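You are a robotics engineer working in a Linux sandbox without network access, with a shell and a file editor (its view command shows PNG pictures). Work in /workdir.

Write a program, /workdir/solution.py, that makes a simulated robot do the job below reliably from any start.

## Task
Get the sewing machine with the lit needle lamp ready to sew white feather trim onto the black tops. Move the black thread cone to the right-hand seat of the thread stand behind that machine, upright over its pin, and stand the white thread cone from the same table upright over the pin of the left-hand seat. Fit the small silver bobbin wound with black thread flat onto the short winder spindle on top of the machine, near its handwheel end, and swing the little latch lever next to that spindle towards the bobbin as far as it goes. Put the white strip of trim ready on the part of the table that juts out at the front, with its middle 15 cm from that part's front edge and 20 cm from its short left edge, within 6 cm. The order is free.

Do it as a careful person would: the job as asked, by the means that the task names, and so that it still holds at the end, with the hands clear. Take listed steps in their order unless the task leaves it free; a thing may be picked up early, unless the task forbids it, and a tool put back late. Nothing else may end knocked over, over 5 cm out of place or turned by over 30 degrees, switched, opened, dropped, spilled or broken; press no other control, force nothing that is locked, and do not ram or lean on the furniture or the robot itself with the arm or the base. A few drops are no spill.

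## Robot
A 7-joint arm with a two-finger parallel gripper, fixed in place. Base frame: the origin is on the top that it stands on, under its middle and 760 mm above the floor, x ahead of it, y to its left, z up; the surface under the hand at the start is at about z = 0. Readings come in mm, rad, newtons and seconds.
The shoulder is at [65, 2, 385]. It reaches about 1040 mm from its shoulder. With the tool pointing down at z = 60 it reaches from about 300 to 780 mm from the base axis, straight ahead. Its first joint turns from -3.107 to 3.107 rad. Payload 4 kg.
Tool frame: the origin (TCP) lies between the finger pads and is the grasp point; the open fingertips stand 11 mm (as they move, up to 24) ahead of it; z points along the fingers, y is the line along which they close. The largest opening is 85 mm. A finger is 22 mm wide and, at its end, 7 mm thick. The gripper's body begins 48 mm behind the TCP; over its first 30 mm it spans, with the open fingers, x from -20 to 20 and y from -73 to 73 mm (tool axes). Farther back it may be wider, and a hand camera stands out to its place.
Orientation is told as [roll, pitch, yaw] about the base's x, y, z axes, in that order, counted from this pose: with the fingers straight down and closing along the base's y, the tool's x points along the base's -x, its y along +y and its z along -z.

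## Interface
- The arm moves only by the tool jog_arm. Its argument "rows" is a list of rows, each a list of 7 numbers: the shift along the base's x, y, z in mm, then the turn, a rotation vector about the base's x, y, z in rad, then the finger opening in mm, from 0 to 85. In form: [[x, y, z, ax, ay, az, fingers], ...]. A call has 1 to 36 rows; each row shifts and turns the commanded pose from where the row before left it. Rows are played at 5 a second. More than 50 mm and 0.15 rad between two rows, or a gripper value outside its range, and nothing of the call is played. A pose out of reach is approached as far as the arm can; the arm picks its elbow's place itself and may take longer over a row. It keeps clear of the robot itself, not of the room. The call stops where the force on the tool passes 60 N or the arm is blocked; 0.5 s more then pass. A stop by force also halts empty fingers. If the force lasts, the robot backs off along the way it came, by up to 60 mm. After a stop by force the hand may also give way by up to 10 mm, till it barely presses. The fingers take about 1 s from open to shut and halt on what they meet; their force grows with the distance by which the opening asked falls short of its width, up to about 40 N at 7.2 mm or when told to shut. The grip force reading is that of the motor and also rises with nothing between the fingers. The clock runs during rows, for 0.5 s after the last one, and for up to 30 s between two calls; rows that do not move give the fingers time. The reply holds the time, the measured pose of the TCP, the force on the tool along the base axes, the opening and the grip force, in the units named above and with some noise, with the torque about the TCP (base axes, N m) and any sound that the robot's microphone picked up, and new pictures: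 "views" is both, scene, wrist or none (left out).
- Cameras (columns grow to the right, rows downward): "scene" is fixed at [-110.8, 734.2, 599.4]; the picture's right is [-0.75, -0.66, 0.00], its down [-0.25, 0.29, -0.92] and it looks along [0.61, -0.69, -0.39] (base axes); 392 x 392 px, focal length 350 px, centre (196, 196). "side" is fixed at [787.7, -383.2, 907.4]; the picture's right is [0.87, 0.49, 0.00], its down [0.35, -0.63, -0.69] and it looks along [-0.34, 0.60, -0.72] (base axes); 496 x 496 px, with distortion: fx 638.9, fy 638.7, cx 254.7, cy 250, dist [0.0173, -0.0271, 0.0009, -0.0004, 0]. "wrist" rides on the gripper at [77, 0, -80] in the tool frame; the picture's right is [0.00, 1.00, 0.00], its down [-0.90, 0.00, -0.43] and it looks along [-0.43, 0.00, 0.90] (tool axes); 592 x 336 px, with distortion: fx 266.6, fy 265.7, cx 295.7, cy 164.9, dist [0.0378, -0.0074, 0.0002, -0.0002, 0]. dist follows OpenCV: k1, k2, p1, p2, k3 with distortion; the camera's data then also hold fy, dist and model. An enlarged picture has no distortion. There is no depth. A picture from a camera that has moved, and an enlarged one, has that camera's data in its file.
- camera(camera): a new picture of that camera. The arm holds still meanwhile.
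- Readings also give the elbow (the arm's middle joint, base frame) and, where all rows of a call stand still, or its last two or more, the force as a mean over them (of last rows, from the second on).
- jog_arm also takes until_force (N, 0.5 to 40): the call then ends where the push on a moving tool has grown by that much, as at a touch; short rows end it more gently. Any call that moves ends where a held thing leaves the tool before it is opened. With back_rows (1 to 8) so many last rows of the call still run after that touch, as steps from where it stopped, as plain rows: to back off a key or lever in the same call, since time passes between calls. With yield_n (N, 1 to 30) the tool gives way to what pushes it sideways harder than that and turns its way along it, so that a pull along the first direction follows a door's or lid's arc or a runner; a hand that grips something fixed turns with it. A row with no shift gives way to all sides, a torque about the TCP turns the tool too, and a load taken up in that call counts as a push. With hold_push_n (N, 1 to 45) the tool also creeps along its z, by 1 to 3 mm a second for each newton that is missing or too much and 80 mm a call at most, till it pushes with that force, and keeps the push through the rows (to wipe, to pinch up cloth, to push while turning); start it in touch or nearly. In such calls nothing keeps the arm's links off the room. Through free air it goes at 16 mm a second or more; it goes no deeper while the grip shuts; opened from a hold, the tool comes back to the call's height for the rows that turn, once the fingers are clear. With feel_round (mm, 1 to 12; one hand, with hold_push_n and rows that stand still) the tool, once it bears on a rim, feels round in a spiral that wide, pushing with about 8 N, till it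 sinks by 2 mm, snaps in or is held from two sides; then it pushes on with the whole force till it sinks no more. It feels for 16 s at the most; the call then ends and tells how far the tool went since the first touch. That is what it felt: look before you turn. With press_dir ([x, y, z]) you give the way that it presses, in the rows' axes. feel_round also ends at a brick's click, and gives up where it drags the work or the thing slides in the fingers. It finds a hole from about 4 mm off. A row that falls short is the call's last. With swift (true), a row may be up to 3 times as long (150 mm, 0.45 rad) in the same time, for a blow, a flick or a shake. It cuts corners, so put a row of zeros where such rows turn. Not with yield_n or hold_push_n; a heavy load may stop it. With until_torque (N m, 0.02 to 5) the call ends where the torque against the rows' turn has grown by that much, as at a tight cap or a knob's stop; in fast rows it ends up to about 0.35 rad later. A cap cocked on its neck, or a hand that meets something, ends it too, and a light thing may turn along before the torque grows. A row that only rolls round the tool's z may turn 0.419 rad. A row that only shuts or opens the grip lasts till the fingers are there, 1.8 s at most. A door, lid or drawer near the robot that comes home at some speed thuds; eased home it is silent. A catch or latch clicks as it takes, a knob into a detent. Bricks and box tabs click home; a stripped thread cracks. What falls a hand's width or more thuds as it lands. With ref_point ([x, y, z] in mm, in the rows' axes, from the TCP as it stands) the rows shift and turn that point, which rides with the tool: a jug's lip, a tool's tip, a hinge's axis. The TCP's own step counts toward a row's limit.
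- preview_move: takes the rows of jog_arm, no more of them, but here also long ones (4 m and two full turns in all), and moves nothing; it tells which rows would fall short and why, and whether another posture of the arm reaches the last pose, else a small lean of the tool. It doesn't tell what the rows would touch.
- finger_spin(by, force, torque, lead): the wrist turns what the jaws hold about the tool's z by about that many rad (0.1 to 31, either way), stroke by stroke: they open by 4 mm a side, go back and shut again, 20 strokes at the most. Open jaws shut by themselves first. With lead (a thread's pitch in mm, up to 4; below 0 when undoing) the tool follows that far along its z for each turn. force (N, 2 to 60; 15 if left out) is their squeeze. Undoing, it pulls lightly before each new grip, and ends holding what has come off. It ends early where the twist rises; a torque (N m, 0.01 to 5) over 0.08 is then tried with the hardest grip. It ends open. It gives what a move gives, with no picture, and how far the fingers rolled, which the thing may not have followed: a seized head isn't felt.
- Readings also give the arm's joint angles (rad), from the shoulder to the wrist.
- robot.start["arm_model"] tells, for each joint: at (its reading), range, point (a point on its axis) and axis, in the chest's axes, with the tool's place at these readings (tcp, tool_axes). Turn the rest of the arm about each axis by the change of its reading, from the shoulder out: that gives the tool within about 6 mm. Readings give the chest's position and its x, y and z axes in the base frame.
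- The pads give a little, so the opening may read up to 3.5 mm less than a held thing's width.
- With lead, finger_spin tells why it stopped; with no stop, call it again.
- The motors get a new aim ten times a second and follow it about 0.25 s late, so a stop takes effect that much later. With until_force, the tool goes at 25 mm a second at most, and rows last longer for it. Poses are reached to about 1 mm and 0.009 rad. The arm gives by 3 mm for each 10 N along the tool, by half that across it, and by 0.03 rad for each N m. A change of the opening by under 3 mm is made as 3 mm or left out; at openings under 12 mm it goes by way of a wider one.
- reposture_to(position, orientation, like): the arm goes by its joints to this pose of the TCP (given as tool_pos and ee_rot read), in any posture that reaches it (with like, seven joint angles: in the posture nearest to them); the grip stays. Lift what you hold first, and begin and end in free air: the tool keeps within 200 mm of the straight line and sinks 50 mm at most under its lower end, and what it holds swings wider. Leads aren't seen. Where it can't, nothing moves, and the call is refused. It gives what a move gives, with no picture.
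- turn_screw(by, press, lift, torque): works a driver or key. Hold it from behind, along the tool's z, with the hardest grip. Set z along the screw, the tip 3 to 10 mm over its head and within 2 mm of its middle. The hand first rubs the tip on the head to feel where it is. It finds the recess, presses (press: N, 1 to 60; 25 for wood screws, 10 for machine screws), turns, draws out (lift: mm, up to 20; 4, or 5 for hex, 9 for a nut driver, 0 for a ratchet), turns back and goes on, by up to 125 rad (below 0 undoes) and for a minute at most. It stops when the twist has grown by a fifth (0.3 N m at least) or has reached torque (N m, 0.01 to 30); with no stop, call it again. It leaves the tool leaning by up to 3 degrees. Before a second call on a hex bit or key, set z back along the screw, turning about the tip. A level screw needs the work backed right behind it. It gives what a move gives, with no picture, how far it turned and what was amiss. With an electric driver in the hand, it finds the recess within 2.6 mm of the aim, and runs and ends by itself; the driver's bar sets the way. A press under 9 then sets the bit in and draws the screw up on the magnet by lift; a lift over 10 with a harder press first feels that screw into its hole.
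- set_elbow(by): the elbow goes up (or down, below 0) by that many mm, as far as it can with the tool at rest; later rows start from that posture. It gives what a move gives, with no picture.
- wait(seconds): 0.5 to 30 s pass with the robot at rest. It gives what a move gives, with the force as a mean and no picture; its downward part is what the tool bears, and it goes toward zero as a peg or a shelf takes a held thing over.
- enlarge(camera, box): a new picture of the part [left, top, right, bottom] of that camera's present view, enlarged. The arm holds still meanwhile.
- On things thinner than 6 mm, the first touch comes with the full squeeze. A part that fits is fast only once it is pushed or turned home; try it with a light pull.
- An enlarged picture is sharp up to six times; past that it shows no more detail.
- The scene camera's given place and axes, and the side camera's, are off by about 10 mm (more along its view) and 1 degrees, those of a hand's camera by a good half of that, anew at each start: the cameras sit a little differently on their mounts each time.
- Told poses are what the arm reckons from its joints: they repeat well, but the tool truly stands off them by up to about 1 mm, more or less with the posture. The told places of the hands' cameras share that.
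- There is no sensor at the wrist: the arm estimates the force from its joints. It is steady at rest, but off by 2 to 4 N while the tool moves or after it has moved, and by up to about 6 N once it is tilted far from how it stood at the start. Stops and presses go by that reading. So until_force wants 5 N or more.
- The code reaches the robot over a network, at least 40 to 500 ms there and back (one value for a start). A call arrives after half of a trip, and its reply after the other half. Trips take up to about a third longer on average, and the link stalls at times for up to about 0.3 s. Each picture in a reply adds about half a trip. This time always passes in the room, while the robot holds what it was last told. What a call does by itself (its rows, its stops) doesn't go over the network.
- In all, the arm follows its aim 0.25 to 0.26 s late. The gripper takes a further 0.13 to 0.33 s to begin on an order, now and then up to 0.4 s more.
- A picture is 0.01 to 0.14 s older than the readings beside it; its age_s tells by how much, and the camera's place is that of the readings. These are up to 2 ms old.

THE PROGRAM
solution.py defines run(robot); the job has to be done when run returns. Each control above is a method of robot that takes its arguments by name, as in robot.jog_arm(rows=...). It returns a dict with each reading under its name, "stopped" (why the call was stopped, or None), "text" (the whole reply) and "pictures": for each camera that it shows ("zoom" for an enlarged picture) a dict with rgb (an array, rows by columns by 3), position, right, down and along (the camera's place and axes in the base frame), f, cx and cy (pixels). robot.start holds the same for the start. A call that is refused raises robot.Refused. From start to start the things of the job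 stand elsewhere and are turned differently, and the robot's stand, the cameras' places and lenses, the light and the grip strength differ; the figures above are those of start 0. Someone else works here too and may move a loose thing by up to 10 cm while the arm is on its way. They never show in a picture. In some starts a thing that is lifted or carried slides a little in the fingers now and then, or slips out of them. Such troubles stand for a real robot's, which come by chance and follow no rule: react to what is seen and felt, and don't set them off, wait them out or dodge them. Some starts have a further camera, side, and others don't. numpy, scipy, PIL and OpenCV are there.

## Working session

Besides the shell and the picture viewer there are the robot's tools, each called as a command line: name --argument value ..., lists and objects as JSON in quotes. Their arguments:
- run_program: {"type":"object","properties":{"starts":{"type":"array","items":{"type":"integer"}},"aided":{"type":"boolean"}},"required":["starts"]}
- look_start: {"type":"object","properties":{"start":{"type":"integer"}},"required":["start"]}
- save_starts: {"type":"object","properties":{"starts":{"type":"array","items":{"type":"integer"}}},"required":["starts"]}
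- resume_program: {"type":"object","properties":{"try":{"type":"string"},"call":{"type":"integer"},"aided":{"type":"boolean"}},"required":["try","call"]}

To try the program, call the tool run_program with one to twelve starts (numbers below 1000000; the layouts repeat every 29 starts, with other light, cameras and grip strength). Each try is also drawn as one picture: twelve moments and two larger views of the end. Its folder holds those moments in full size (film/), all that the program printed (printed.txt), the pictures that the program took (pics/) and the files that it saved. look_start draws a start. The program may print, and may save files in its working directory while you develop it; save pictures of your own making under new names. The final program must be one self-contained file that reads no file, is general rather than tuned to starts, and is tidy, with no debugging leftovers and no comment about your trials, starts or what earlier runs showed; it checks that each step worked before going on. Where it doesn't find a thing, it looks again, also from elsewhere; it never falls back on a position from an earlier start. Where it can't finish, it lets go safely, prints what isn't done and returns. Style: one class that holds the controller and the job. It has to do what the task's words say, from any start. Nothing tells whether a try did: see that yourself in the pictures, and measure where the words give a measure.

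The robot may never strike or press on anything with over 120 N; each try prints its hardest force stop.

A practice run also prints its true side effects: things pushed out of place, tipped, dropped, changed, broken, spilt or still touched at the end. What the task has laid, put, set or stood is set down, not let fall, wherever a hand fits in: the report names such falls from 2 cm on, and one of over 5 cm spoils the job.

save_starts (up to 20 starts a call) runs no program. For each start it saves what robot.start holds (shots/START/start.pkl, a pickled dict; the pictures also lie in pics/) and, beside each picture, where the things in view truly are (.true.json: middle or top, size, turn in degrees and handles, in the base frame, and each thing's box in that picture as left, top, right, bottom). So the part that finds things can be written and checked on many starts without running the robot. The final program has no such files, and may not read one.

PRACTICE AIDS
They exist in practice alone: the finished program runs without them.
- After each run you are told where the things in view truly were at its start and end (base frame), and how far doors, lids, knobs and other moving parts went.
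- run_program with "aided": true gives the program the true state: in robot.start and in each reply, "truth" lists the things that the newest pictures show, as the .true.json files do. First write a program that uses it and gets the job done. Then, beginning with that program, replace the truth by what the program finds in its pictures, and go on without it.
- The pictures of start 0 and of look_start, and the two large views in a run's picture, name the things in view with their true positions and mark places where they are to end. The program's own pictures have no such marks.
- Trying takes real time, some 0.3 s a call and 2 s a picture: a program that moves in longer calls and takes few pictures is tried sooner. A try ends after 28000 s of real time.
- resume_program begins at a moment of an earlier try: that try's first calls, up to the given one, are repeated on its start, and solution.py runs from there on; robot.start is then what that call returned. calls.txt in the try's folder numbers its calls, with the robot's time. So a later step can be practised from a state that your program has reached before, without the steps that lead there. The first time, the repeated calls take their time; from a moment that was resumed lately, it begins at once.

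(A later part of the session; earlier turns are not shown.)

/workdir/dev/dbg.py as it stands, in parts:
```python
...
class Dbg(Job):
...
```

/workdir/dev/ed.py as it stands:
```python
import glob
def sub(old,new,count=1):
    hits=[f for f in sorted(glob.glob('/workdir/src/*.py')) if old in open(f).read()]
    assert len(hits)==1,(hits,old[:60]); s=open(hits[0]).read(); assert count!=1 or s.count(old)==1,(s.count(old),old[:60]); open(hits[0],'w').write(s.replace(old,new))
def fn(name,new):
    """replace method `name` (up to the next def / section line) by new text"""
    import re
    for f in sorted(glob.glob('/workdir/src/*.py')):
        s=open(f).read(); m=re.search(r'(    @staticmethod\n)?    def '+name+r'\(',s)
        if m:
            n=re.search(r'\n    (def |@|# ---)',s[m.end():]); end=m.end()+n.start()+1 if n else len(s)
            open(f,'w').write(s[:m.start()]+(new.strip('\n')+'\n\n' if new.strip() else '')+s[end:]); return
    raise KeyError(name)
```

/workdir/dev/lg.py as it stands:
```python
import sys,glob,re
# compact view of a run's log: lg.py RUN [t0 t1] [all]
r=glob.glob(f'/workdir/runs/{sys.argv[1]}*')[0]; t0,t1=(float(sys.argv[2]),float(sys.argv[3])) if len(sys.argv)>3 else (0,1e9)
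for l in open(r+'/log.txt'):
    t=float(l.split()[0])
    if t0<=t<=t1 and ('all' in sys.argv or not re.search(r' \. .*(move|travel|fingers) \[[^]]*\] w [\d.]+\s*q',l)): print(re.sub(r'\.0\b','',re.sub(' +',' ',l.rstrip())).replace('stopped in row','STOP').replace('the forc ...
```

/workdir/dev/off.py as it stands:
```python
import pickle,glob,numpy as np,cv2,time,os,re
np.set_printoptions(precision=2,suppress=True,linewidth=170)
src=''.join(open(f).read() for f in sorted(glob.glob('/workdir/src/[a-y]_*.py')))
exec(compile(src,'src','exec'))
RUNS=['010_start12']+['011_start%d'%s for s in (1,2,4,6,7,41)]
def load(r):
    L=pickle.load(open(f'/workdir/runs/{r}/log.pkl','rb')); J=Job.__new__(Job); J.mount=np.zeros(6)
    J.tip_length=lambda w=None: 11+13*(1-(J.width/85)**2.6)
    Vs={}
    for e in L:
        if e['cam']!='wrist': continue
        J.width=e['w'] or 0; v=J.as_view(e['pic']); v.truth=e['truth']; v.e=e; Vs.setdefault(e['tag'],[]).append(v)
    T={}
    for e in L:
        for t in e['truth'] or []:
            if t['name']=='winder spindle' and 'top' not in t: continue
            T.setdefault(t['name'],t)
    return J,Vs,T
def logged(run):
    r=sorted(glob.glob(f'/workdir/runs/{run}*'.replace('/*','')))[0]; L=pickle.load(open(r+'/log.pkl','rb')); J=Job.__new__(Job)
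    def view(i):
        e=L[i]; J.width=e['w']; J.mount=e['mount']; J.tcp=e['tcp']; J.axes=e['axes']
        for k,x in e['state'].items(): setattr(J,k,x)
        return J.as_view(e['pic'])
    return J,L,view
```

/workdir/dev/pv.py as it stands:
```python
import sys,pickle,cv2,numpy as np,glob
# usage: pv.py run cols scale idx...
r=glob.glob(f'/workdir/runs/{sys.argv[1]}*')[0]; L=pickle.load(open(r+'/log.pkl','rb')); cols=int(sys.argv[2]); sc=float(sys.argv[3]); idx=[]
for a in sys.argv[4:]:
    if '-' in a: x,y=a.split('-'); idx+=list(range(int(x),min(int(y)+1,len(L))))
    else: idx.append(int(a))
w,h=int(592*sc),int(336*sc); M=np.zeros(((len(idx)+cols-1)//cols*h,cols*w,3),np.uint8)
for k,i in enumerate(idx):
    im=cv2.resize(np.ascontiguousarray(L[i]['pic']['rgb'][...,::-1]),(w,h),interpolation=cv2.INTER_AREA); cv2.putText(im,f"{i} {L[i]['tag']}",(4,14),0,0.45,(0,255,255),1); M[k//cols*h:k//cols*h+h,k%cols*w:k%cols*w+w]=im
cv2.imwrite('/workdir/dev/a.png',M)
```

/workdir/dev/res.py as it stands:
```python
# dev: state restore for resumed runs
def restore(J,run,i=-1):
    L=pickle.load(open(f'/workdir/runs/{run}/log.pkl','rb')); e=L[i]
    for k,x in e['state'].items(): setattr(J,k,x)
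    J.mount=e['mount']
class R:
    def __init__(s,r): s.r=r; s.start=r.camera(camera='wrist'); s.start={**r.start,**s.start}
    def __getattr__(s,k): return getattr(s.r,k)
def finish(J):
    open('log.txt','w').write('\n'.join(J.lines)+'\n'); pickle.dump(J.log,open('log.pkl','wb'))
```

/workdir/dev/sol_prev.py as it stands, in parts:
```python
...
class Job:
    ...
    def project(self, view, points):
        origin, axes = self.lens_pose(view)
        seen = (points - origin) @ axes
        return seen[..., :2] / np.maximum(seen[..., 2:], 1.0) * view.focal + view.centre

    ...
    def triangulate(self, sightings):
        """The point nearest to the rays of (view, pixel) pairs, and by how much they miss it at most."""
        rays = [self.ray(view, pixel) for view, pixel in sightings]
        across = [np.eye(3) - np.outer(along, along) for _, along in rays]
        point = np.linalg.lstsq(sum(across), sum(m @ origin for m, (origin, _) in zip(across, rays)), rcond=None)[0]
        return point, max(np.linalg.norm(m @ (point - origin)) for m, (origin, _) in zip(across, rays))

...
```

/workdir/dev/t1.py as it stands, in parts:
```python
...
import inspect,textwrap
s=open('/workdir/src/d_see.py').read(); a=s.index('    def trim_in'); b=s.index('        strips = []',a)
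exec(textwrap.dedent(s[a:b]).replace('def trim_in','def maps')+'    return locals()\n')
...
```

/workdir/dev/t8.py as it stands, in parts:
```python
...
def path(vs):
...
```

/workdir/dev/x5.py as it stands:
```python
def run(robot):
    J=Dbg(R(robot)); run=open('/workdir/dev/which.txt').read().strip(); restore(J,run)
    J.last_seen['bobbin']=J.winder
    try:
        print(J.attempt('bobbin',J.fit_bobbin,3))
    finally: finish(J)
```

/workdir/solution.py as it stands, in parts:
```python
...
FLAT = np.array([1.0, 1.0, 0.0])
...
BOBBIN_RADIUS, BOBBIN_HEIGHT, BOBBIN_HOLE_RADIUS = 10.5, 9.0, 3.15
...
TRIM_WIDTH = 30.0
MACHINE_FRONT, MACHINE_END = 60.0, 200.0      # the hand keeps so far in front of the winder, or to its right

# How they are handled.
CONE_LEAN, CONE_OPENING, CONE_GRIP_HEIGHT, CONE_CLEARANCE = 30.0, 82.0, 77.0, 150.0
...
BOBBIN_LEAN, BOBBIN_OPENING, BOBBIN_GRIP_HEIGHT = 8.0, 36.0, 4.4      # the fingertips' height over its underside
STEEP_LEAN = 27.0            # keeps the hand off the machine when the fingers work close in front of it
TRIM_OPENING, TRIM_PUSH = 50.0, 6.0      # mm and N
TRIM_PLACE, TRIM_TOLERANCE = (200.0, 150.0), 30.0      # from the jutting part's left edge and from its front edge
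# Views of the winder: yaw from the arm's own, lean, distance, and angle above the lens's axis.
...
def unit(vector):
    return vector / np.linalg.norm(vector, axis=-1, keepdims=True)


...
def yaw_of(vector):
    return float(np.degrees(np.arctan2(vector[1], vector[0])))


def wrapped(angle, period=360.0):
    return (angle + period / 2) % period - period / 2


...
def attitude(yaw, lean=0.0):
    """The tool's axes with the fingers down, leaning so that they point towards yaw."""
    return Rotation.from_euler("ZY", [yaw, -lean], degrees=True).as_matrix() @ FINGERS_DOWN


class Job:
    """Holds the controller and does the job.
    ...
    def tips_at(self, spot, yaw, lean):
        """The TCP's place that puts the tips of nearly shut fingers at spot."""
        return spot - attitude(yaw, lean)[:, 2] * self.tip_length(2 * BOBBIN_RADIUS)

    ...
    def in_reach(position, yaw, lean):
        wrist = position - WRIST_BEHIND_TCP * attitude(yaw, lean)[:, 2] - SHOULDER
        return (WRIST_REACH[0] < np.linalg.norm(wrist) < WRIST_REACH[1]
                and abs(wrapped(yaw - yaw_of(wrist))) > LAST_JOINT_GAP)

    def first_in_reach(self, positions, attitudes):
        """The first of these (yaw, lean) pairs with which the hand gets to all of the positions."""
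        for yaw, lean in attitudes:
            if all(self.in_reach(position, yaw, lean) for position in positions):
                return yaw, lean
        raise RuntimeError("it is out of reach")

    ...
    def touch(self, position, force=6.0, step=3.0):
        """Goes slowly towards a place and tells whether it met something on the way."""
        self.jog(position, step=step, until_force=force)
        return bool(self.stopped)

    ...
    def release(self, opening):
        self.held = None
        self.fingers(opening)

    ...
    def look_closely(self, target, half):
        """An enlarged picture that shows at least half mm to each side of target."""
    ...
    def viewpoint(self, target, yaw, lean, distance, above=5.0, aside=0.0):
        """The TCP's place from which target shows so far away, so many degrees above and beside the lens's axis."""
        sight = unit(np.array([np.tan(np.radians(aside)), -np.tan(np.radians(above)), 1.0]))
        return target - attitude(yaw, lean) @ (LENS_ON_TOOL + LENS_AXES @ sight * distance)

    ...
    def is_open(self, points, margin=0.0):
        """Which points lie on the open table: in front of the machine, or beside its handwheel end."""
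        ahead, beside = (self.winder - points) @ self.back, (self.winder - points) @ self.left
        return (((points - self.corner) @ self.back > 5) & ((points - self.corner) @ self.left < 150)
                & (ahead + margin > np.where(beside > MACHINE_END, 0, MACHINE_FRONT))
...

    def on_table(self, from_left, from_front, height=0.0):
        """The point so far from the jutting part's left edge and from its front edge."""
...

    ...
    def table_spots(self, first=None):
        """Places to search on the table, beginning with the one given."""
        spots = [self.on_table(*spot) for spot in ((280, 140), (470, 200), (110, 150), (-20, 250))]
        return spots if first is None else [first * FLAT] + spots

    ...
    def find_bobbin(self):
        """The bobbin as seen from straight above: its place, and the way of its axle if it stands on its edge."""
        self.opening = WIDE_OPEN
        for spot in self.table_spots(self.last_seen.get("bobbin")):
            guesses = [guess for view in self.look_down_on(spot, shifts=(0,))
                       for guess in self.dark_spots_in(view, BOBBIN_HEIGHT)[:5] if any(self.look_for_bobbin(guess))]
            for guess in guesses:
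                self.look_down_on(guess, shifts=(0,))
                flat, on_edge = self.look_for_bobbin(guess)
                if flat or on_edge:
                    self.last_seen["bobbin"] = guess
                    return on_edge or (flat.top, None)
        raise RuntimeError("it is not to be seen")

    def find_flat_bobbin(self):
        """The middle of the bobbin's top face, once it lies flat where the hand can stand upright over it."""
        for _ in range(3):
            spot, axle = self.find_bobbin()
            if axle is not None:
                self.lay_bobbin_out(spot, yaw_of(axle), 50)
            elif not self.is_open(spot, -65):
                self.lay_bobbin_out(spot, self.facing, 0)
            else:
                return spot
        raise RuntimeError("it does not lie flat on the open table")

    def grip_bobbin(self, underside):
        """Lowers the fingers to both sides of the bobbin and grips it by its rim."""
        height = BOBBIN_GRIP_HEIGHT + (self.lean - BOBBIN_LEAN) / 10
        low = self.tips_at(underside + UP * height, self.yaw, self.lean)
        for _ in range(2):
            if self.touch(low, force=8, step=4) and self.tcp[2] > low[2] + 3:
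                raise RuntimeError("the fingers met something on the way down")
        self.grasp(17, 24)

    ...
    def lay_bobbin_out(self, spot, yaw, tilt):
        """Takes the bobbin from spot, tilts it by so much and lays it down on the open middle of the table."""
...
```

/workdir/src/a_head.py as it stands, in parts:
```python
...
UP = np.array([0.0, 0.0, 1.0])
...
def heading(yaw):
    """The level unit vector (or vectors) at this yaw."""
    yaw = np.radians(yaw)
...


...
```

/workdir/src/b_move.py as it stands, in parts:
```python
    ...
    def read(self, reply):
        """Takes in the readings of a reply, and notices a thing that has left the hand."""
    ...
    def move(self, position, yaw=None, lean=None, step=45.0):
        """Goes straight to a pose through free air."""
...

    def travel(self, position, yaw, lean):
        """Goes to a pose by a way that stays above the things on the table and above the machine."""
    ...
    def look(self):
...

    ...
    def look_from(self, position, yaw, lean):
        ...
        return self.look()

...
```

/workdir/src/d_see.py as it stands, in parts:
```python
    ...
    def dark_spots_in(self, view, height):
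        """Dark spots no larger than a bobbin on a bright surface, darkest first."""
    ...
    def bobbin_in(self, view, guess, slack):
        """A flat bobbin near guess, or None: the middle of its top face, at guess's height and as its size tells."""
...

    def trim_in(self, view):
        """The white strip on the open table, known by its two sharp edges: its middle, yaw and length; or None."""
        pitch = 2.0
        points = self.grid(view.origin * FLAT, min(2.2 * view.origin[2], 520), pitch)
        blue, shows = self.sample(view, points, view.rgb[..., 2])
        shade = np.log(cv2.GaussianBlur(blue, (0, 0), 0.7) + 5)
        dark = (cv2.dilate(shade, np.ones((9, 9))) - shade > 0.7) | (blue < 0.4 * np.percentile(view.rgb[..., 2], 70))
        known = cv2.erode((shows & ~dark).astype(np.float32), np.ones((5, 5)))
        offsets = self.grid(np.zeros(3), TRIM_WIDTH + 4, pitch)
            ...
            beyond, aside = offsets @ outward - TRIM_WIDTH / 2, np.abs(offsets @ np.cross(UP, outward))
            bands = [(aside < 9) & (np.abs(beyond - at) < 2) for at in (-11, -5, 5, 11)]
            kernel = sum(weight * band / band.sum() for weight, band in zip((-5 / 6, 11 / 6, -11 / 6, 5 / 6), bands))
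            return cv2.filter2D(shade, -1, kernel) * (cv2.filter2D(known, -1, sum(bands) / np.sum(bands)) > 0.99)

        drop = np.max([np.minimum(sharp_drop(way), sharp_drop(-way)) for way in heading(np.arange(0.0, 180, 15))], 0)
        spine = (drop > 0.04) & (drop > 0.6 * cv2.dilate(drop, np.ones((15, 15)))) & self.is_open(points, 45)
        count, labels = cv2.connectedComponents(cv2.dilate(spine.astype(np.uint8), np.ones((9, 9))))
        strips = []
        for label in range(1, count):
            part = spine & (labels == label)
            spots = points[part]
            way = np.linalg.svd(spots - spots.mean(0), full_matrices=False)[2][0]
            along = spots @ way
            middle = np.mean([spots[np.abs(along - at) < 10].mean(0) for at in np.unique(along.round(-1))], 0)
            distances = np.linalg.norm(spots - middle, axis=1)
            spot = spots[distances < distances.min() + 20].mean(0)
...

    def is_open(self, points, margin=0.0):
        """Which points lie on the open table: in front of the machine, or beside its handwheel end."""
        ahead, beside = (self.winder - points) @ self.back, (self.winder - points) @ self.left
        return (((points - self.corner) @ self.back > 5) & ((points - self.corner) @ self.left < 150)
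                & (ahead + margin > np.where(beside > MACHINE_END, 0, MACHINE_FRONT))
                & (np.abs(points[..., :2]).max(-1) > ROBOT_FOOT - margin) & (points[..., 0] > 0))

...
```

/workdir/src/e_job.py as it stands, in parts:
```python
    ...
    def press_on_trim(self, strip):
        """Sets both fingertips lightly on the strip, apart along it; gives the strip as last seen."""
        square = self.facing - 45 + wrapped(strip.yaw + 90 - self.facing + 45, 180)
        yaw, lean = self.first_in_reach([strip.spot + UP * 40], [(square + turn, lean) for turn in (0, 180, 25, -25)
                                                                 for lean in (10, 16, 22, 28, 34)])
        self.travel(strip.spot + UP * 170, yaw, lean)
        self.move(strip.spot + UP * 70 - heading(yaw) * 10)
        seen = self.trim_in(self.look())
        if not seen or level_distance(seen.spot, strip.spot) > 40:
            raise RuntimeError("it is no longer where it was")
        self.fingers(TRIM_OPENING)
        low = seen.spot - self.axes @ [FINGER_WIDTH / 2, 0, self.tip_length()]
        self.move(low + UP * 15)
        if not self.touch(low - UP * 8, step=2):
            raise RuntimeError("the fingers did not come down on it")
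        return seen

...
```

View /workdir/dev/a.png

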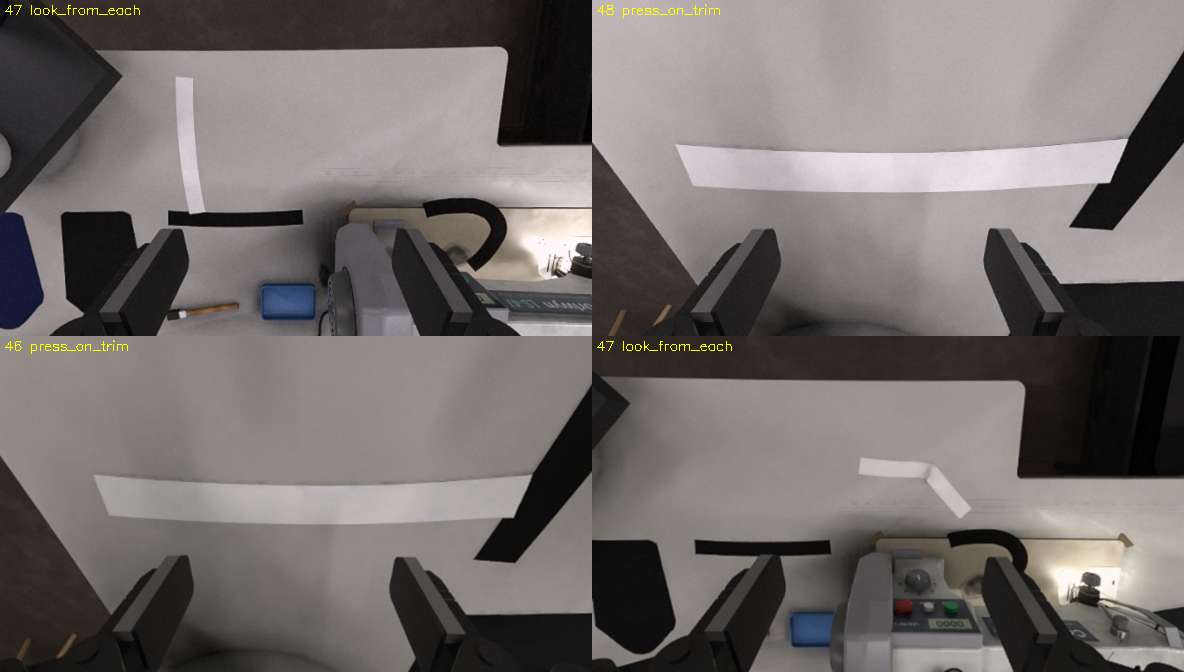

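```bash
cd /workdir && cat > dev/t24.py <<'E'
import sys; sys.path.insert(0,'/workdir/dev')
from off import *
import textwrap,inspect
s=open('/workdir/src/d_see.py').read(); a=s.index('    def trim_in'); b=s.index('    def is_open')
exec(textwrap.dedent(s[a:b]).replace("    strips = []","    strips = []; self.dbg=(shade,drop,spine,points)"))
ims=[]
for r,i in (('044_start93',48),('044_start100',46)):
    J,L,V=logged(r); v=V(i); print(trim_in(J,v)); shade,drop,spine,points=J.dbg
    m=np.linalg.norm(points-[247,177,0],axis=2); y,x=np.unravel_index(m.argmin(),m.shape); sl=np.s_[y-70:y+70,x-70:x+70]
    g=np.clip((shade[sl]-np.median(shade[sl]))*400+128,0,255); d=np.clip(drop[sl]*1500,0,255)
    ims.append(np.hstack([g,d,spine[sl]*255.]))
    print([round(float(drop[y+k-6:y+k+6,x-k].max()),3) for k in range(-40,41,5)]); print(v.rgb[170,300],v.rgb[140,300],v.rgb[205,300])
cv2.imwrite('/workdir/dev/a.png',cv2.resize(np.vstack(ims).astype(np.uint8),None,fx=2.2,fy=2.2))
E
python dev/t24.py
```

```text
None
[0.236, 0.241, 0.037, 0.01, 0.116, 0.307, 0.307, 0.308, 0.307, 0.317, 0.306, 0.298, 0.302, 0.144, 0.028, 0.131, 0.279]
[228. 220. 228.] [177. 170. 170.] [164.03 156.06 157.03]
namespace(middle=array([223.24, 200.85,   0.  ]), spot=array([221.86, 199.29,   0.  ]), yaw=132.93713284366385, length=np.float64(175.35064717424927), weight=np.float32(70.09626))
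[0.248, 0.253, 0.164, 0.073, 0.247, 0.307, 0.308, 0.32, 0.314, 0.321, 0.325, 0.313, 0.311, 0.285, 0.254, 0.306, 0.274]
[183. 179. 178.] [142. 137. 130.] [130.03 125.03 119.06]
```

View /workdir/dev/a.png

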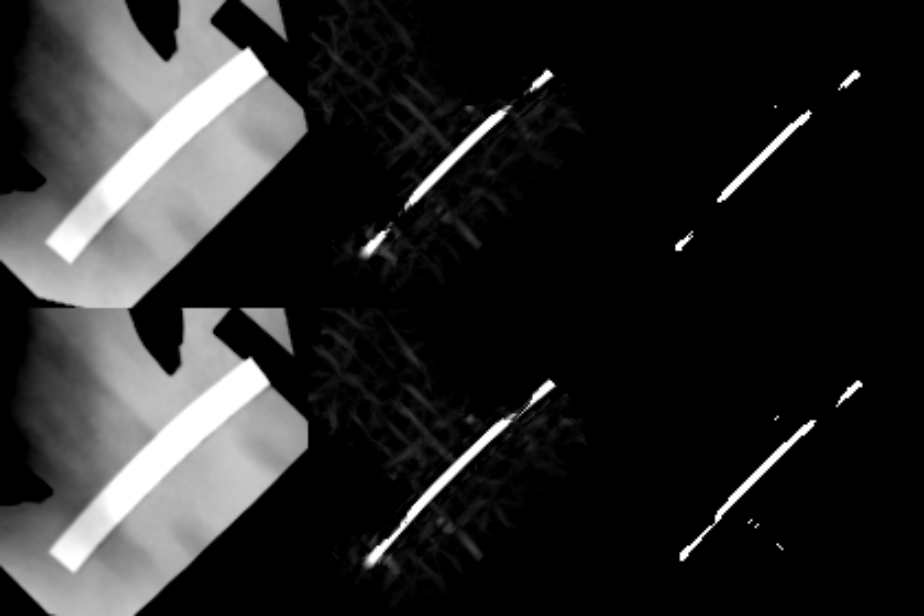

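```bash
cd /workdir/dev && python - <<'E'
from ed import *
sub('''        self.travel(strip.spot + UP * 170, yaw, lean)
        self.move(strip.spot + UP * 70 - heading(yaw) * 10)
        seen = self.trim_in(self.look())
''','''        higher, lower = (self.look_from(strip.spot + UP * height, yaw, lean) for height in (170, 110))
        seen = self.trim_in(lower) or self.trim_in(higher)
''')
E
cd ..; python dev/lg.py 044_start94 | grep -A14 "left the tool" | tail -22 | cut -c1-200 | grep -v None; grep "PIC.*look_from_each" runs/044_start94/log.txt | tail -22 | head -8 | tr '\n' ' '
```

```text
 79.8 . pick_cone touch [718.7, 30.2, 337.5] w 82.1 [('thread', [718, 29, 318], 0)] q 0.4 0.7 0.4 1.2 0.2 1 2.1
 83 . grasp fingers [718.4, 30.4, 337.7] w 56.8 [('thread', [719, 30, 318], 0)] q 0.4 0.7 0.4 1.2 0.2 1 2.1
 84.5 . seat_cone move [718.4, 28.8, 431.1] w 56.8 [('thread', [719, 28, 411], 0)] q 0.4 0.7 0.4 1 0.2 1.2 2.2
 85.7 . seat_cone move [647.8, 100.2, 431.8] w 56.8 [('thread', [648, 99, 412], 0)] q 0.6 0.5 0.4 1.2 0.3 1.2 2
 87.4 . seat_cone move [513.5, 2.9, 432.4] w 56.8 [('thread', [514, 2, 412], 0)] q 0.7 0.2 0.4 1.8 0.5 1 1.9
 88.7 . seat_cone move [585.3, -67.2, 432.4] w 56.8 [('thread', [586, -68, 412], 0)] q 0.4 0.3 0.5 1.6 0.3 0.9 2.2
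--
 187.3 . fit_bobbin move [539.4, 291.9, 289.9] w 0 STOP 5: the held thing left the tool; the commanded pose is thud q 0.8 0.7 0.2 1.3 -0 1.2 1.8
 190.3 . _run_code clear_hand [539.6, 292.1, 369.9] w 12.1 q 0.7 0.6 0.2 1.1 -0 1.4 1.8
 195.3 PIC 46 bobbin_is_fitted
 195.3 = bobbin_is_fitted False
 197.4 PIC 47 pick_bobbin_off_machine
 198.8 PIC 48 pick_bobbin_off_machine
 198.8 = sweep_for_rings [[0.4, [645.62, 272.57, 225.94]], [0.26, [663.12, 322.57, 217.94]]]
 202.2 PIC 49 look_from_each
 202.2 = dark_spots_in []
 205.4 PIC 50 look_from_each
 205.4 = dark_spots_in [[596.97, 543.78, 9]]
 205.4 PIC 51 look_for_bobbin
 208.4 PIC 52 look_from_each
 111.2 PIC 26 look_from_each  159.6 PIC 35 look_from_each  166.5 PIC 41 look_from_each  202.2 PIC 49 look_from_each  205.4 PIC 50 look_from_each  208.4 PIC 52 look_from_each  228.6 PIC 61 look_from_each  231.2 PIC 62 look_from_each 
```

```bash
cd /workdir && cat > dev/t25.py <<'E'
import sys; sys.path.insert(0,'/workdir/dev')
from off import *
J,L,V=logged('044_start94'); ims=[]
for i in (49,50,52,61):
    v=V(i); im=np.clip(v.rgb[...,::-1],0,255).astype(np.uint8).copy(); p=J.project(v,np.array([532,261,11.])); 
    x,y=p.astype(int); c=cv2.resize(cv2.getRectSubPix(im,(50,50),(float(x),float(y))),(150,150),interpolation=cv2.INTER_CUBIC); im[:150,:150]=c
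    cv2.circle(im,(int(x),int(y)),14,(0,255,255),1); ims.append(im); print(v.origin)
cv2.imwrite('/workdir/dev/a.png',np.vstack([np.hstack(ims[:2]),np.hstack(ims[2:])]))
E
python dev/t25.py
```

```text
[595.7 325.9 456.9]
[367.5 384.3 498.2]
[274.7 207.2 498.8]
[597.  327.2 458.9]
```

View /workdir/dev/a.png

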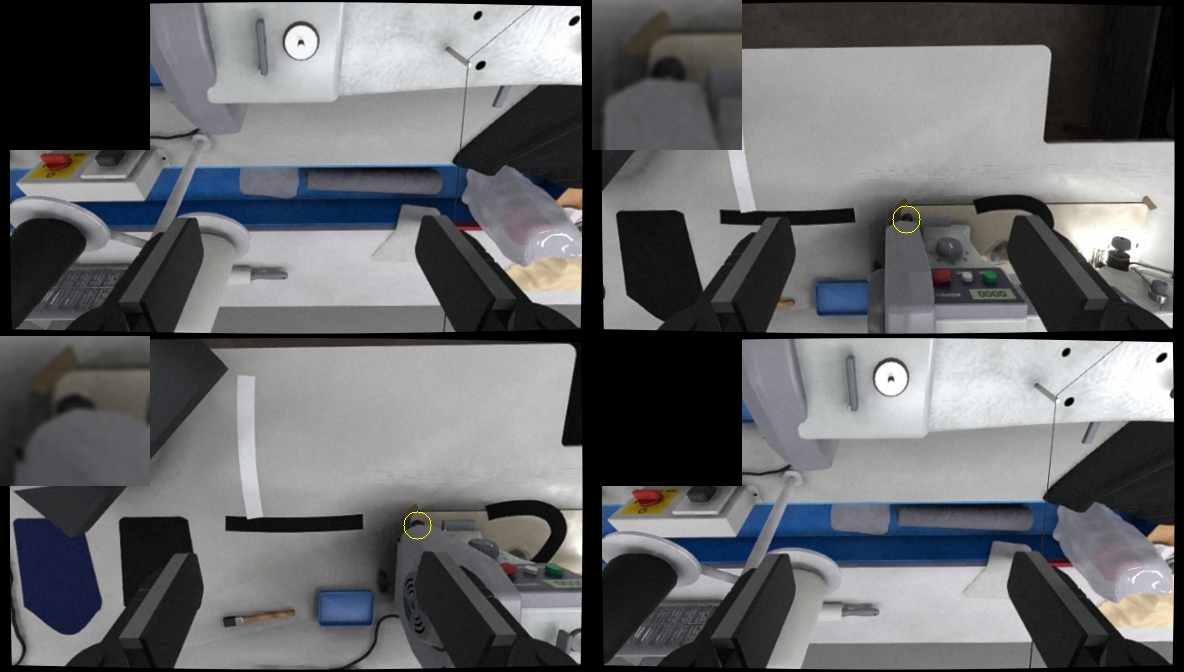

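```bash
cd /workdir && grep -n " 19[0-3]\.[0-9] s" runs/044_start94/calls.txt; echo 044_start94 > dev/which.txt; cat > dev/x6.py <<'E'
def run(robot):
    J=Dbg(R(robot)); run=open('/workdir/dev/which.txt').read().strip(); restore(J,run)
    b=np.array([532,261,11.])
    try:
        for lean,d,ab,asd in ((15,300,5,0),(30,260,10,0),(30,260,10,-25),(40,200,10,0)):
            J.look_from(J.viewpoint(b,J.facing,lean,d,ab,asd),J.facing,lean); J.look_closely(b,40)
    finally: finish(J)
E
cat src/[a-z]_*.py dev/dbg.py dev/res.py dev/x6.py > solution.py; python - <<'E'
import sys; sys.path.insert(0,'/workdir/dev')
from off import *
J=Job.__new__(Job); b=np.array([532,261,11.])
for lean,d,ab,asd in ((15,300,5,0),(30,260,10,0),(30,260,10,-25),(40,200,10,0)):
    p=J.viewpoint(b,-45,lean,d,ab,asd); print(p,(np.array([647,272,0])-p)@heading(-45.),J.in_reach(p,-45,lean))
E
```

```text
132:132 190.3 s jog_arm
133:133 192.6 s jog_arm
[475.97 317.03 197.69] 152.7821323520909 True
[476.26 316.74 162.27] 152.36766825000393 True
[564.95 381.5  145.66] 135.4411741493685 True
[493.5  299.5  112.34] 127.98206415453512 True
```

resume_program --try "044_start94" --call 133 --aided true

```text
start 94: the program ran to its end; ended at 204 s after 16 calls; force stops 0; side effects: none; picture: runs/045_start94/film.png
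truly, at the start (base frame, mm): thread cone middle [725.0, 32.0, 318.0], turned -135.0 degrees; thread stand second seat top [583.0, -67.0, 260.0], turned -135.0 degrees; thread cone middle [361.0, 337.0, 58.0], turned 49.0 degrees; thread stand first seat top [725.0, 32.0, 260.0], turned -135.0 degrees; bobbin middle [446.0, 318.0, 5.0], turned -64.0 degrees; winder spindle top [647.0, 272.0, 226.0], turned -135.0 degrees; bobbin winder latch middle [629.0, 248.0, 233.0], turned to 0.0 degrees (shut 0.0, open 26.0); feather trim middle [212.0, 141.0, 1.0], its own corners [[114.0, 222.0, 1.0], [296.0, 46.0, 2.0], [315.0, 70.0, 1.0], [137.0, 241.0, 1.0]], 100% lying open; sewing table front strip top [134.0, 120.0, 0.0], turned -135.0 degrees; handwheel middle [547.0, 172.0, 150.0], turned to 0.0 degrees (shut 0.0, open 360.0)
truly, at the end (base frame, mm): thread cone middle [584.0, -68.0, 318.0], turned -135.0 degrees; thread stand second seat top [583.0, -67.0, 260.0], turned -135.0 degrees; thread cone middle [727.0, 30.0, 318.0], turned 48.0 degrees; thread stand first seat top [725.0, 32.0, 260.0], turned -135.0 degrees; bobbin middle [532.0, 261.0, 7.0], turned -144.0 degrees; winder spindle top [647.0, 272.0, 226.0], turned -135.0 degrees; bobbin winder latch middle [629.0, 248.0, 233.0], turned to 0.0 degrees (shut 0.0, open 26.0); feather trim middle [212.0, 141.0, 1.0], its own corners [[114.0, 222.0, 1.0], [296.0, 46.0, 2.0], [315.0, 70.0, 1.0], [137.0, 241.0, 1.0]], 100% lying open; sewing table front strip top [134.0, 120.0, 0.0], turned -135.0 degrees; reverse lever middle [552.0, 297.0, 56.0], turned to -0.0 degrees (shut 0.0, open 24.0); stitch length dial middle [582.0, 295.0, 98.0], turned to 0.0 degrees (shut -90.0, open 90.0); power switch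 middle [561.0, 277.0, 176.0], turned to 14.0 degrees (shut -14.0, open 14.0); needle lamp button middle [585.0, 300.0, 176.0], slid to -0.0 (shut 0.0, open 3.0); sew button middle [606.0, 321.0, 176.0], slid to -0.0 (shut 0.0, open 3.0); handwheel middle [547.0, 172.0, 150.0], turned to 0.0 degrees (shut 0.0, open 360.0); winder spindle middle [647.0, 272.0, 225.0], turned to 0.0 degrees (shut 0.0, open 360.0)
truly, parts that move: bobbin winder latch turns from 0 (shut) to 26 (open) degrees: 0 at the start, 0 to 0 on the way, 0 at the end; handwheel turns from 0 (shut) to 360 (open) degrees: 0 at the start, 0 to 0 on the way, 0 at the end; power switch turns from -14 (shut) to 14 (open) degrees: 14 at the start, 14 to 14 on the way, 14 at the end; winder spindle turns from 0 (shut) to 360 (open) degrees: 0 at the start, 0 to 0 on the way, 0 at the end; needle lamp button slides from 0 (shut) to 3 (open) mm: -0 at the start, -0 to -0 on the way, -0 at the end; sew button slides from 0 (shut) to 3 (open) mm: -0 at the start, -0 to -0 on the way, -0 at the end; stitch length dial turns from -90 (shut) to 90 (open) degrees: 0 at the start, 0 to 0 on the way, 0 at the end; pre-tension knob turns from 0 (shut) to 180 (open) degrees: 90 at the start, 90 to 90 on the way, 90 at the end
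```

```bash
cd /workdir && python dev/pv.py 045_start94 2 1 0 1 2 3 4 5
```

```text
(no output)
```

View /workdir/dev/a.png

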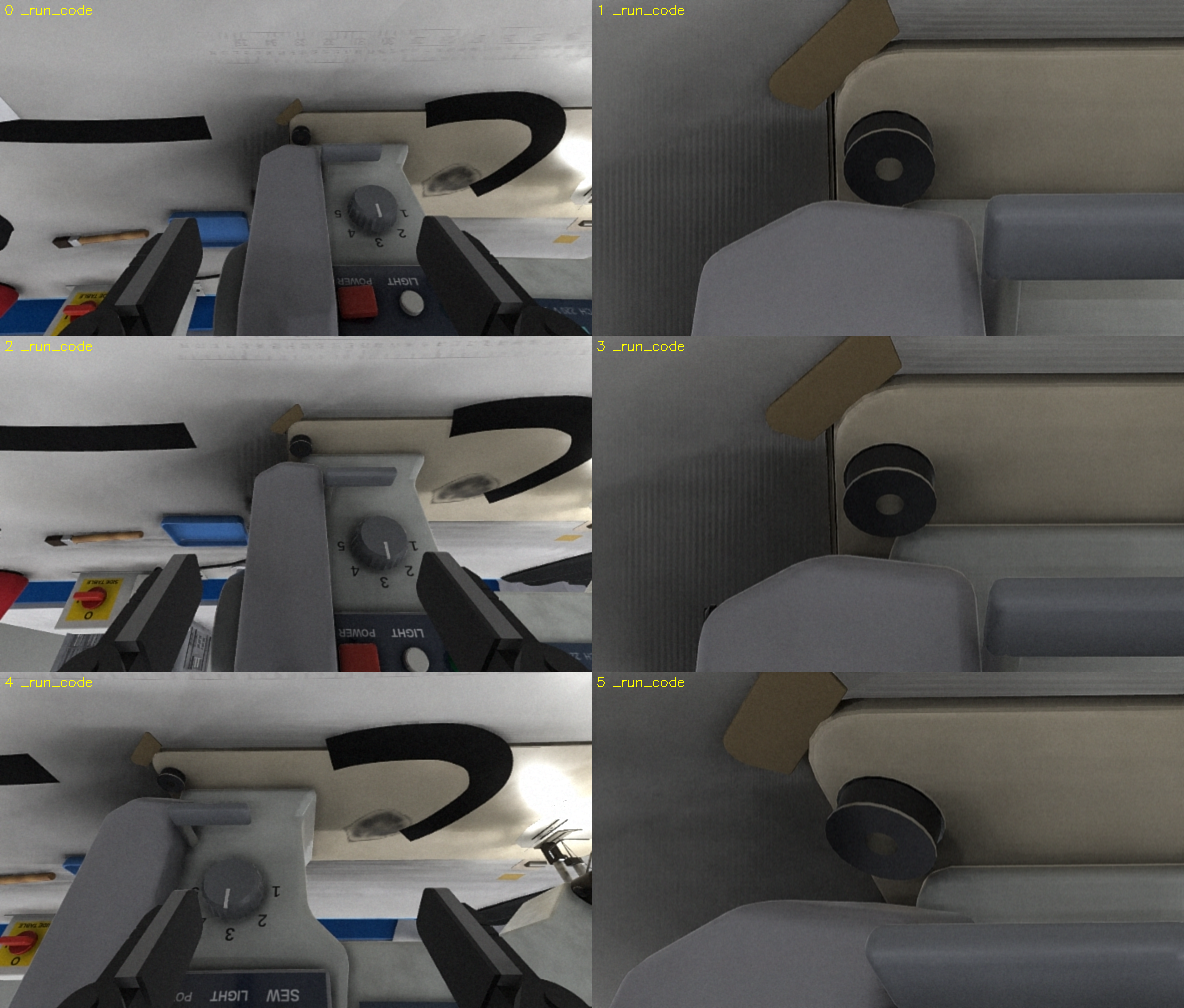

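```bash
cd /workdir && cat > dev/t26.py <<'E'
import sys; sys.path.insert(0,'/workdir/dev')
from off import *
J,L,V=logged('045_start94'); v=[V(i) for i in range(8)]
def rel(p): return np.array([(J.winder-p)@J.back,(J.winder-p)@J.left,p[2]])
for name,a,b in (('housing tip',(246,202),(246,219)),('lever near-left',(402,197),(404,242)),('lever far-left',(396,277),(396,319)),('hole',(297,168),(297,168))):
    p,m=J.triangulate([(v[1],a),(v[3],b)]); print(name,rel(p),round(m,1))
p,m=J.triangulate([(v[3],(404,242)),(v[5],(280,258))]); print('lever',rel(p),m)
p,m=J.triangulate([(v[3],(297,168)),(v[5],(289,171))]); print('hole',rel(p),m)
p,m=J.triangulate([(v[3],(305,200)),(v[5],(330,208))]); print('column foot',rel(p),m)
for i in (0,2,4,6):
    print([rel(s).round() for s in J.dark_spots_in(v[i],9)][:6]); g=np.array([532,261,9.]); print('  ',J.bobbin_in(v[i+1],g,12))
E
python dev/t26.py
```

```text
housing tip [ 79.49 100.61  33.61] 0.0
lever near-left [95.42 70.28 54.16] 0.2
lever far-left [81.85 71.18 61.83] 0.1
hole [74.16 89.49 13.47] 0.1
lever [96.78 70.75 55.92] 0.40590691298835563
hole [73.47 89.54 12.76] 0.016117286519968743
column foot [58.92 87.4   8.95] 0.15997913201642125
[array([ 65., -12.,   9.]), array([108., 103.,   9.])]
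   namespace(top=array([534.77, 259.5 ,   9.  ]), by_size=array([534.03, 260.2 ,  10.47]))
[]
   namespace(top=array([535.59, 258.7 ,   9.  ]), by_size=array([534.16, 260.06,  10.98]))
[]
   namespace(top=array([533.68, 257.24,   9.  ]), by_size=array([531.98, 265.48,  16.22]))
[array([ 47., 215.,   9.]), array([113.,  44.,   9.])]
   namespace(top=array([536.25, 257.91,   9.  ]), by_size=array([532.8 , 261.16,  12.39]))
```

```bash
cd /workdir/dev && python - <<'E'
from ed import *
sub('''MACHINE_FRONT, MACHINE_END = 60.0, 200.0      # the hand keeps so far in front of the winder, or to its right
''','''MACHINE_FRONT, MACHINE_END = 60.0, 200.0      # the hand keeps so far in front of the winder, or to its right
BED_HEIGHT = 3.0             # of the machine's bed over the table
''')
sub('''STEEP_LEAN = 27.0            # keeps the hand off the machine when the fingers work close in front of it
''','''STEEP_LEAN = 27.0            # keeps the hand off the machine when the fingers work close in front of it
LOW_LEAN = 72.0              # lets the fingers pass under the machine's housing and its reverse lever
''')
sub('''        return spots if first is None else [first * FLAT] + spots''','''        return [first * FLAT] + spots if first is not None and self.is_open(first, 60) else spots''')
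sub('''                    return on_edge or (flat.top, None)
        raise RuntimeError("it is not to be seen")
''','''                    return on_edge or (flat.top, None)
        return self.find_bobbin_under_machine(), None

    def find_bobbin_under_machine(self):
        """Looks from the front at the part of the machine's bed that its housing hides from above."""
        front = self.winder * FLAT - self.back * (MACHINE_FRONT + 20) + UP * (BED_HEIGHT + BOBBIN_HEIGHT)
        for spot in (front - self.left * beside for beside in (110, 45, -20)):
            self.travel(self.viewpoint(spot, self.facing, 15, 300), self.facing, 15)
            bobbin = self.bobbin_in(self.look_closely(spot, 45), spot, 35)
            bobbin = bobbin and self.bobbin_in(self.look_closely(bobbin.top, 30), bobbin.top, 5)
            if bobbin:
                return bobbin.top
        raise RuntimeError("it is not to be seen")
''')
fn('find_flat_bobbin','''    def find_flat_bobbin(self):
        """The middle of the bobbin's top face, once it lies flat where the hand can stand upright over it."""
        for _ in range(3):
            spot, axle = self.find_bobbin()
            if axle is not None:
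                yaw = self.facing + wrapped(yaw_of(axle) - self.facing, 180)
                self.lay_bobbin_out(spot * FLAT, itertools.product((yaw, yaw - 180), (STEEP_LEAN, 12)), tilt=50)
            elif not self.is_open(spot, -40):
                self.lay_bobbin_out(spot - UP * BOBBIN_HEIGHT, [(self.facing - 180, -LOW_LEAN)])
            elif not self.is_open(spot, -65):
                self.lay_bobbin_out(spot * FLAT, [(self.facing, STEEP_LEAN)])
            else:
                return spot
        raise RuntimeError("it does not lie flat on the open table")
''')
sub("height = BOBBIN_GRIP_HEIGHT + (self.lean - BOBBIN_LEAN) / 10","height = BOBBIN_GRIP_HEIGHT + (abs(self.lean) - BOBBIN_LEAN) / 9")
fn('lay_bobbin_out','''    def lay_bobbin_out(self, underside, attitudes, tilt=0):
        """Takes the bobbin with one of these (yaw, lean) pairs, tilts it and lays it down on the open table."""
        place = self.on_table(290, 140)
        yaw, lean = self.first_in_reach([underside, underside + UP * 150], attitudes)
        ahead = attitude(yaw, lean)[:, 2]
        self.opening = BOBBIN_OPENING
        self.travel(underside - ahead * 130 + UP * 12, yaw, lean)
        self.grip_bobbin(underside + unit(ahead * FLAT) * (3 + abs(lean) / 15))
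        self.last_seen["bobbin"] = place
        self.move(self.tcp - ahead * 40, step=10)
        self.move(self.tips_at(place + UP * 22, yaw, lean), step=20)
        if tilt:
            self.move(self.tips_at(place + UP * 22, self.facing, lean - tilt), self.facing, lean - tilt)
        self.touch(self.tcp - UP * 22, step=2)
        self.release(BOBBIN_OPENING)
        self.move(self.tcp + UP * 40)
''')
E
cd ..
cat src/[a-z]_*.py dev/dbg.py dev/res.py dev/x5.py > solution.py; awk 'length>120' src/*.py
```

```text
(no output)
```

resume_program --try "044_start94" --call 133 --aided true

```text
start 94: the program ran to its end; ended at 385 s after 123 calls; force stops 0; side effects: none; picture: runs/046_start94/film.png
truly, at the start (base frame, mm): thread cone middle [725.0, 32.0, 318.0], turned -135.0 degrees; thread stand second seat top [583.0, -67.0, 260.0], turned -135.0 degrees; thread cone middle [361.0, 337.0, 58.0], turned 49.0 degrees; thread stand first seat top [725.0, 32.0, 260.0], turned -135.0 degrees; bobbin middle [446.0, 318.0, 5.0], turned -64.0 degrees; winder spindle top [647.0, 272.0, 226.0], turned -135.0 degrees; bobbin winder latch middle [629.0, 248.0, 233.0], turned to 0.0 degrees (shut 0.0, open 26.0); feather trim middle [212.0, 141.0, 1.0], its own corners [[114.0, 222.0, 1.0], [296.0, 46.0, 2.0], [315.0, 70.0, 1.0], [137.0, 241.0, 1.0]], 100% lying open; sewing table front strip top [134.0, 120.0, 0.0], turned -135.0 degrees; handwheel middle [547.0, 172.0, 150.0], turned to 0.0 degrees (shut 0.0, open 360.0)
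truly, at the end (base frame, mm): thread cone middle [584.0, -68.0, 318.0], turned -135.0 degrees; thread stand second seat top [583.0, -67.0, 260.0], turned -135.0 degrees; thread cone middle [727.0, 30.0, 318.0], turned 48.0 degrees; thread stand first seat top [725.0, 32.0, 260.0], turned -135.0 degrees; bobbin middle [527.0, 248.0, 7.0], turned -152.0 degrees; winder spindle top [647.0, 272.0, 226.0], turned -135.0 degrees; bobbin winder latch middle [629.0, 248.0, 233.0], turned to 0.0 degrees (shut 0.0, open 26.0); feather trim middle [212.0, 141.0, 1.0], its own corners [[114.0, 222.0, 1.0], [296.0, 46.0, 2.0], [315.0, 70.0, 1.0], [137.0, 241.0, 1.0]], 100% lying open; sewing table front strip top [134.0, 120.0, 0.0], turned -135.0 degrees; reverse lever middle [552.0, 297.0, 56.0], turned to -0.0 degrees (shut 0.0, open 24.0); stitch length dial middle [582.0, 295.0, 98.0], turned to 0.0 degrees (shut -90.0, open 90.0); power switch middle [561.0, 277.0, 176.0], turned to 14.0 degrees (shut -14.0, open 14.0); needle lamp button middle [585.0, 300.0, 176.0], slid to -0.0 (shut 0.0, open 3.0); sew button middle [606.0, 321.0, 176.0], slid to -0.0 (shut 0.0, open 3.0); handwheel middle [547.0, 172.0, 150.0], turned to 0.0 degrees (shut 0.0, open 360.0); feather trim middle [695.0, 411.0, 2.0], its own corners [[698.0, 464.0, 3.0], [596.0, 373.0, 1.0], [771.0, 353.0, 3.0], [772.0, 365.0, 3.0]], 100% lying open
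truly, parts that move: bobbin winder latch turns from 0 (shut) to 26 (open) degrees: 0 at the start, 0 to 0 on the way, 0 at the end; handwheel turns from 0 (shut) to 360 (open) degrees: 0 at the start, 0 to 0 on the way, 0 at the end; winder spindle turns from 0 (shut) to 360 (open) degrees: 0 at the start, 0 to 0 on the way, 0 at the end; power switch turns from -14 (shut) to 14 (open) degrees: 14 at the start, 14 to 14 on the way, 14 at the end; needle lamp button slides from 0 (shut) to 3 (open) mm: -0 at the start, -0 to -0 on the way, -0 at the end; sew button slides from 0 (shut) to 3 (open) mm: -0 at the start, -0 to -0 on the way, -0 at the end; stitch length dial turns from -90 (shut) to 90 (open) degrees: 0 at the start, 0 to 0 on the way, 0 at the end; reverse lever turns from 0 (shut) to 24 (open) degrees: -0 at the start, -0 to -0 on the way, -0 at the end
bobbin: the fingers met something on the way down
bobbin: the fingers shut to 0.0 mm
bobbin: the fingers shut to 0.0 mm
False
```

```bash
cd /workdir && python dev/lg.py 046_start94 0 1000 all | grep -v "None\|PIC\|dark_spots" | sed -n '/under_machine/,$p' | cut -c1-175 | head -32
```

```text
 223.1 . find_bobbin_under_machine travel [458.3, 306.1, 340.9] w 85.1 q 0.9 0.5 0.1 1.4 0.2 1.2 1.5
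 224.6 . travel move [458.1, 307.2, 198] w 85.1 q 0.9 0.7 0.1 1.6 0.2 0.8 1.4
 224.6 = bobbin_in {'top': [533.11, 261.01, 12], 'by_size': [534.27, 260.14, 10.01]}
 224.6 = bobbin_in {'top': [533.11, 261.09, 12], 'by_size': [533.86, 260.54, 10.72]}
 227.7 . lay_bobbin_out travel [457.6, 308.8, 339.2] w 36.1 q 0.9 0.5 0.1 1.4 0.2 1.2 1.5
 231.2 . lay_bobbin_out travel [450.7, 259.5, 390] w 36.1 q 0.8 0.4 0.4 1.4 -0.2 1.3 0.3
 237 . lay_bobbin_out travel [446.3, 347.7, 340.7] w 36.1 q 1.6 1 0.6 1.3 0.7 1.5 -2.1
 239.1 . travel move [445.6, 348.1, 54.7] w 36.1 [('bobbin', [532, 261, 7], 0)] q 1.5 1.5 0.5 1.1 0.5 1.3 -2.4
 245.4 . grip_bobbin touch [514, 282.4, 25.3] w 36.1 STOP 28: force [('bobbin', [532, 261, 7], 0)] q 1.4 1.6 0.6 1.2 0.6 1.1 -2.5
 246.9 . clear_hand fingers [514, 282.6, 26.6] w 48 [('bobbin', [532, 261, 7], 0)] q 1.4 1.6 0.6 1.2 0.6 1.1 -2.5
 248.9 . _run_code clear_hand [508.5, 284.1, 45.7] w 48 STOP 4: the arm was blocked (hand on something outside); the ('F', [-2, -2, -7]) [('bobbin', [532, 261, 7], 0)] q 1.4 1
 250.7 . clear_hand fingers [509.1, 284.4, 46.5] w 84.7 [('bobbin', [532, 261, 7], 0)] q 1.4 1.5 0.6 1.4 0.6 0.9 -2.4
 252.9 . bobbin_is_fitted travel [508.5, 283.9, 340.2] w 84.7 q 1.5 1 0.7 1.5 0.7 1.2 -2.1
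 257.3 . bobbin_is_fitted travel [450.6, 259.7, 388.8] w 84.7 q 0.4 0.4 -0.2 1.4 0.1 1.3 0.1
 261.6 . bobbin_is_fitted travel [652.6, 268.5, 340.8] w 84.7 q 0.4 0.9 -0.4 0.8 0.5 1.5 1.7
 262.6 . travel move [651.9, 269, 308.8] w 84.7 q 0.4 0.9 -0.4 0.8 0.5 1.4 1.6
 262.6 = bobbin_is_fitted False
 263.9 . pick_bobbin_off_machine travel [651.8, 268.9, 338.9] w 84.7 q 0.4 0.9 -0.4 0.8 0.5 1.5 1.7
 264.8 . travel move [638.9, 252.9, 349.6] w 84.7 q 0.4 0.8 -0.4 0.9 0.6 1.4 1.6
 266.9 . travel move [592.4, 191.1, 327.6] w 84.7 q 0.3 0.6 -0.4 1.3 0.6 1.2 1.6
 266.9 = sweep_for_rings [[0.39, [643.12, 273.07, 234.94]], [0.33, [657.62, 267.57, 212.94]]]
 271.8 . travel move [403.8, 345.3, 399.7] w 84.7 q 0.2 0.5 -0.7 1.3 0.1 1.4 1.5
 271.8 = bobbin_in {'top': [534.37, 261.05, 9], 'by_size': [536.38, 259.67, 3.27]}
 271.8 = bobbin_in {'top': [533.79, 261.42, 9], 'by_size': [532.54, 262.28, 12.55]}
 278.4 . travel move [543.5, 252.3, 401.4] w 84.7 q 0.1 0.7 -0.6 0.9 0.1 1.6 1.8
 281.1 . travel move [528.8, 229.3, 399] w 84.7 q 0 0.7 -0.6 1 0.1 1.6 1.8
 284.1 . travel move [310.8, 169.4, 399.7] w 84.7 q -0.3 0.1 -0.7 1.8 -0.2 1.3 2
 290.5 . find_bobbin_under_machine travel [458.1, 308.1, 340.2] w 84.7 q 0.5 0.6 -0.6 1.4 0.6 1.3 1.2
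 292.1 . travel move [458.1, 306.5, 198.6] w 84.7 q 0.5 0.7 -0.5 1.6 0.7 1 1
 292.1 = bobbin_in {'top': [533.32, 261.05, 12], 'by_size': [534.64, 260.07, 9.73]}
 292.1 = bobbin_in {'top': [533.29, 261.09, 12], 'by_size': [533.99, 260.57, 10.79]}
 294.8 . lay_bobbin_out travel [458, 306.3, 341.2] w 35.6 q 0.5 0.6 -0.6 1.4 0.6 1.3 1.2
```

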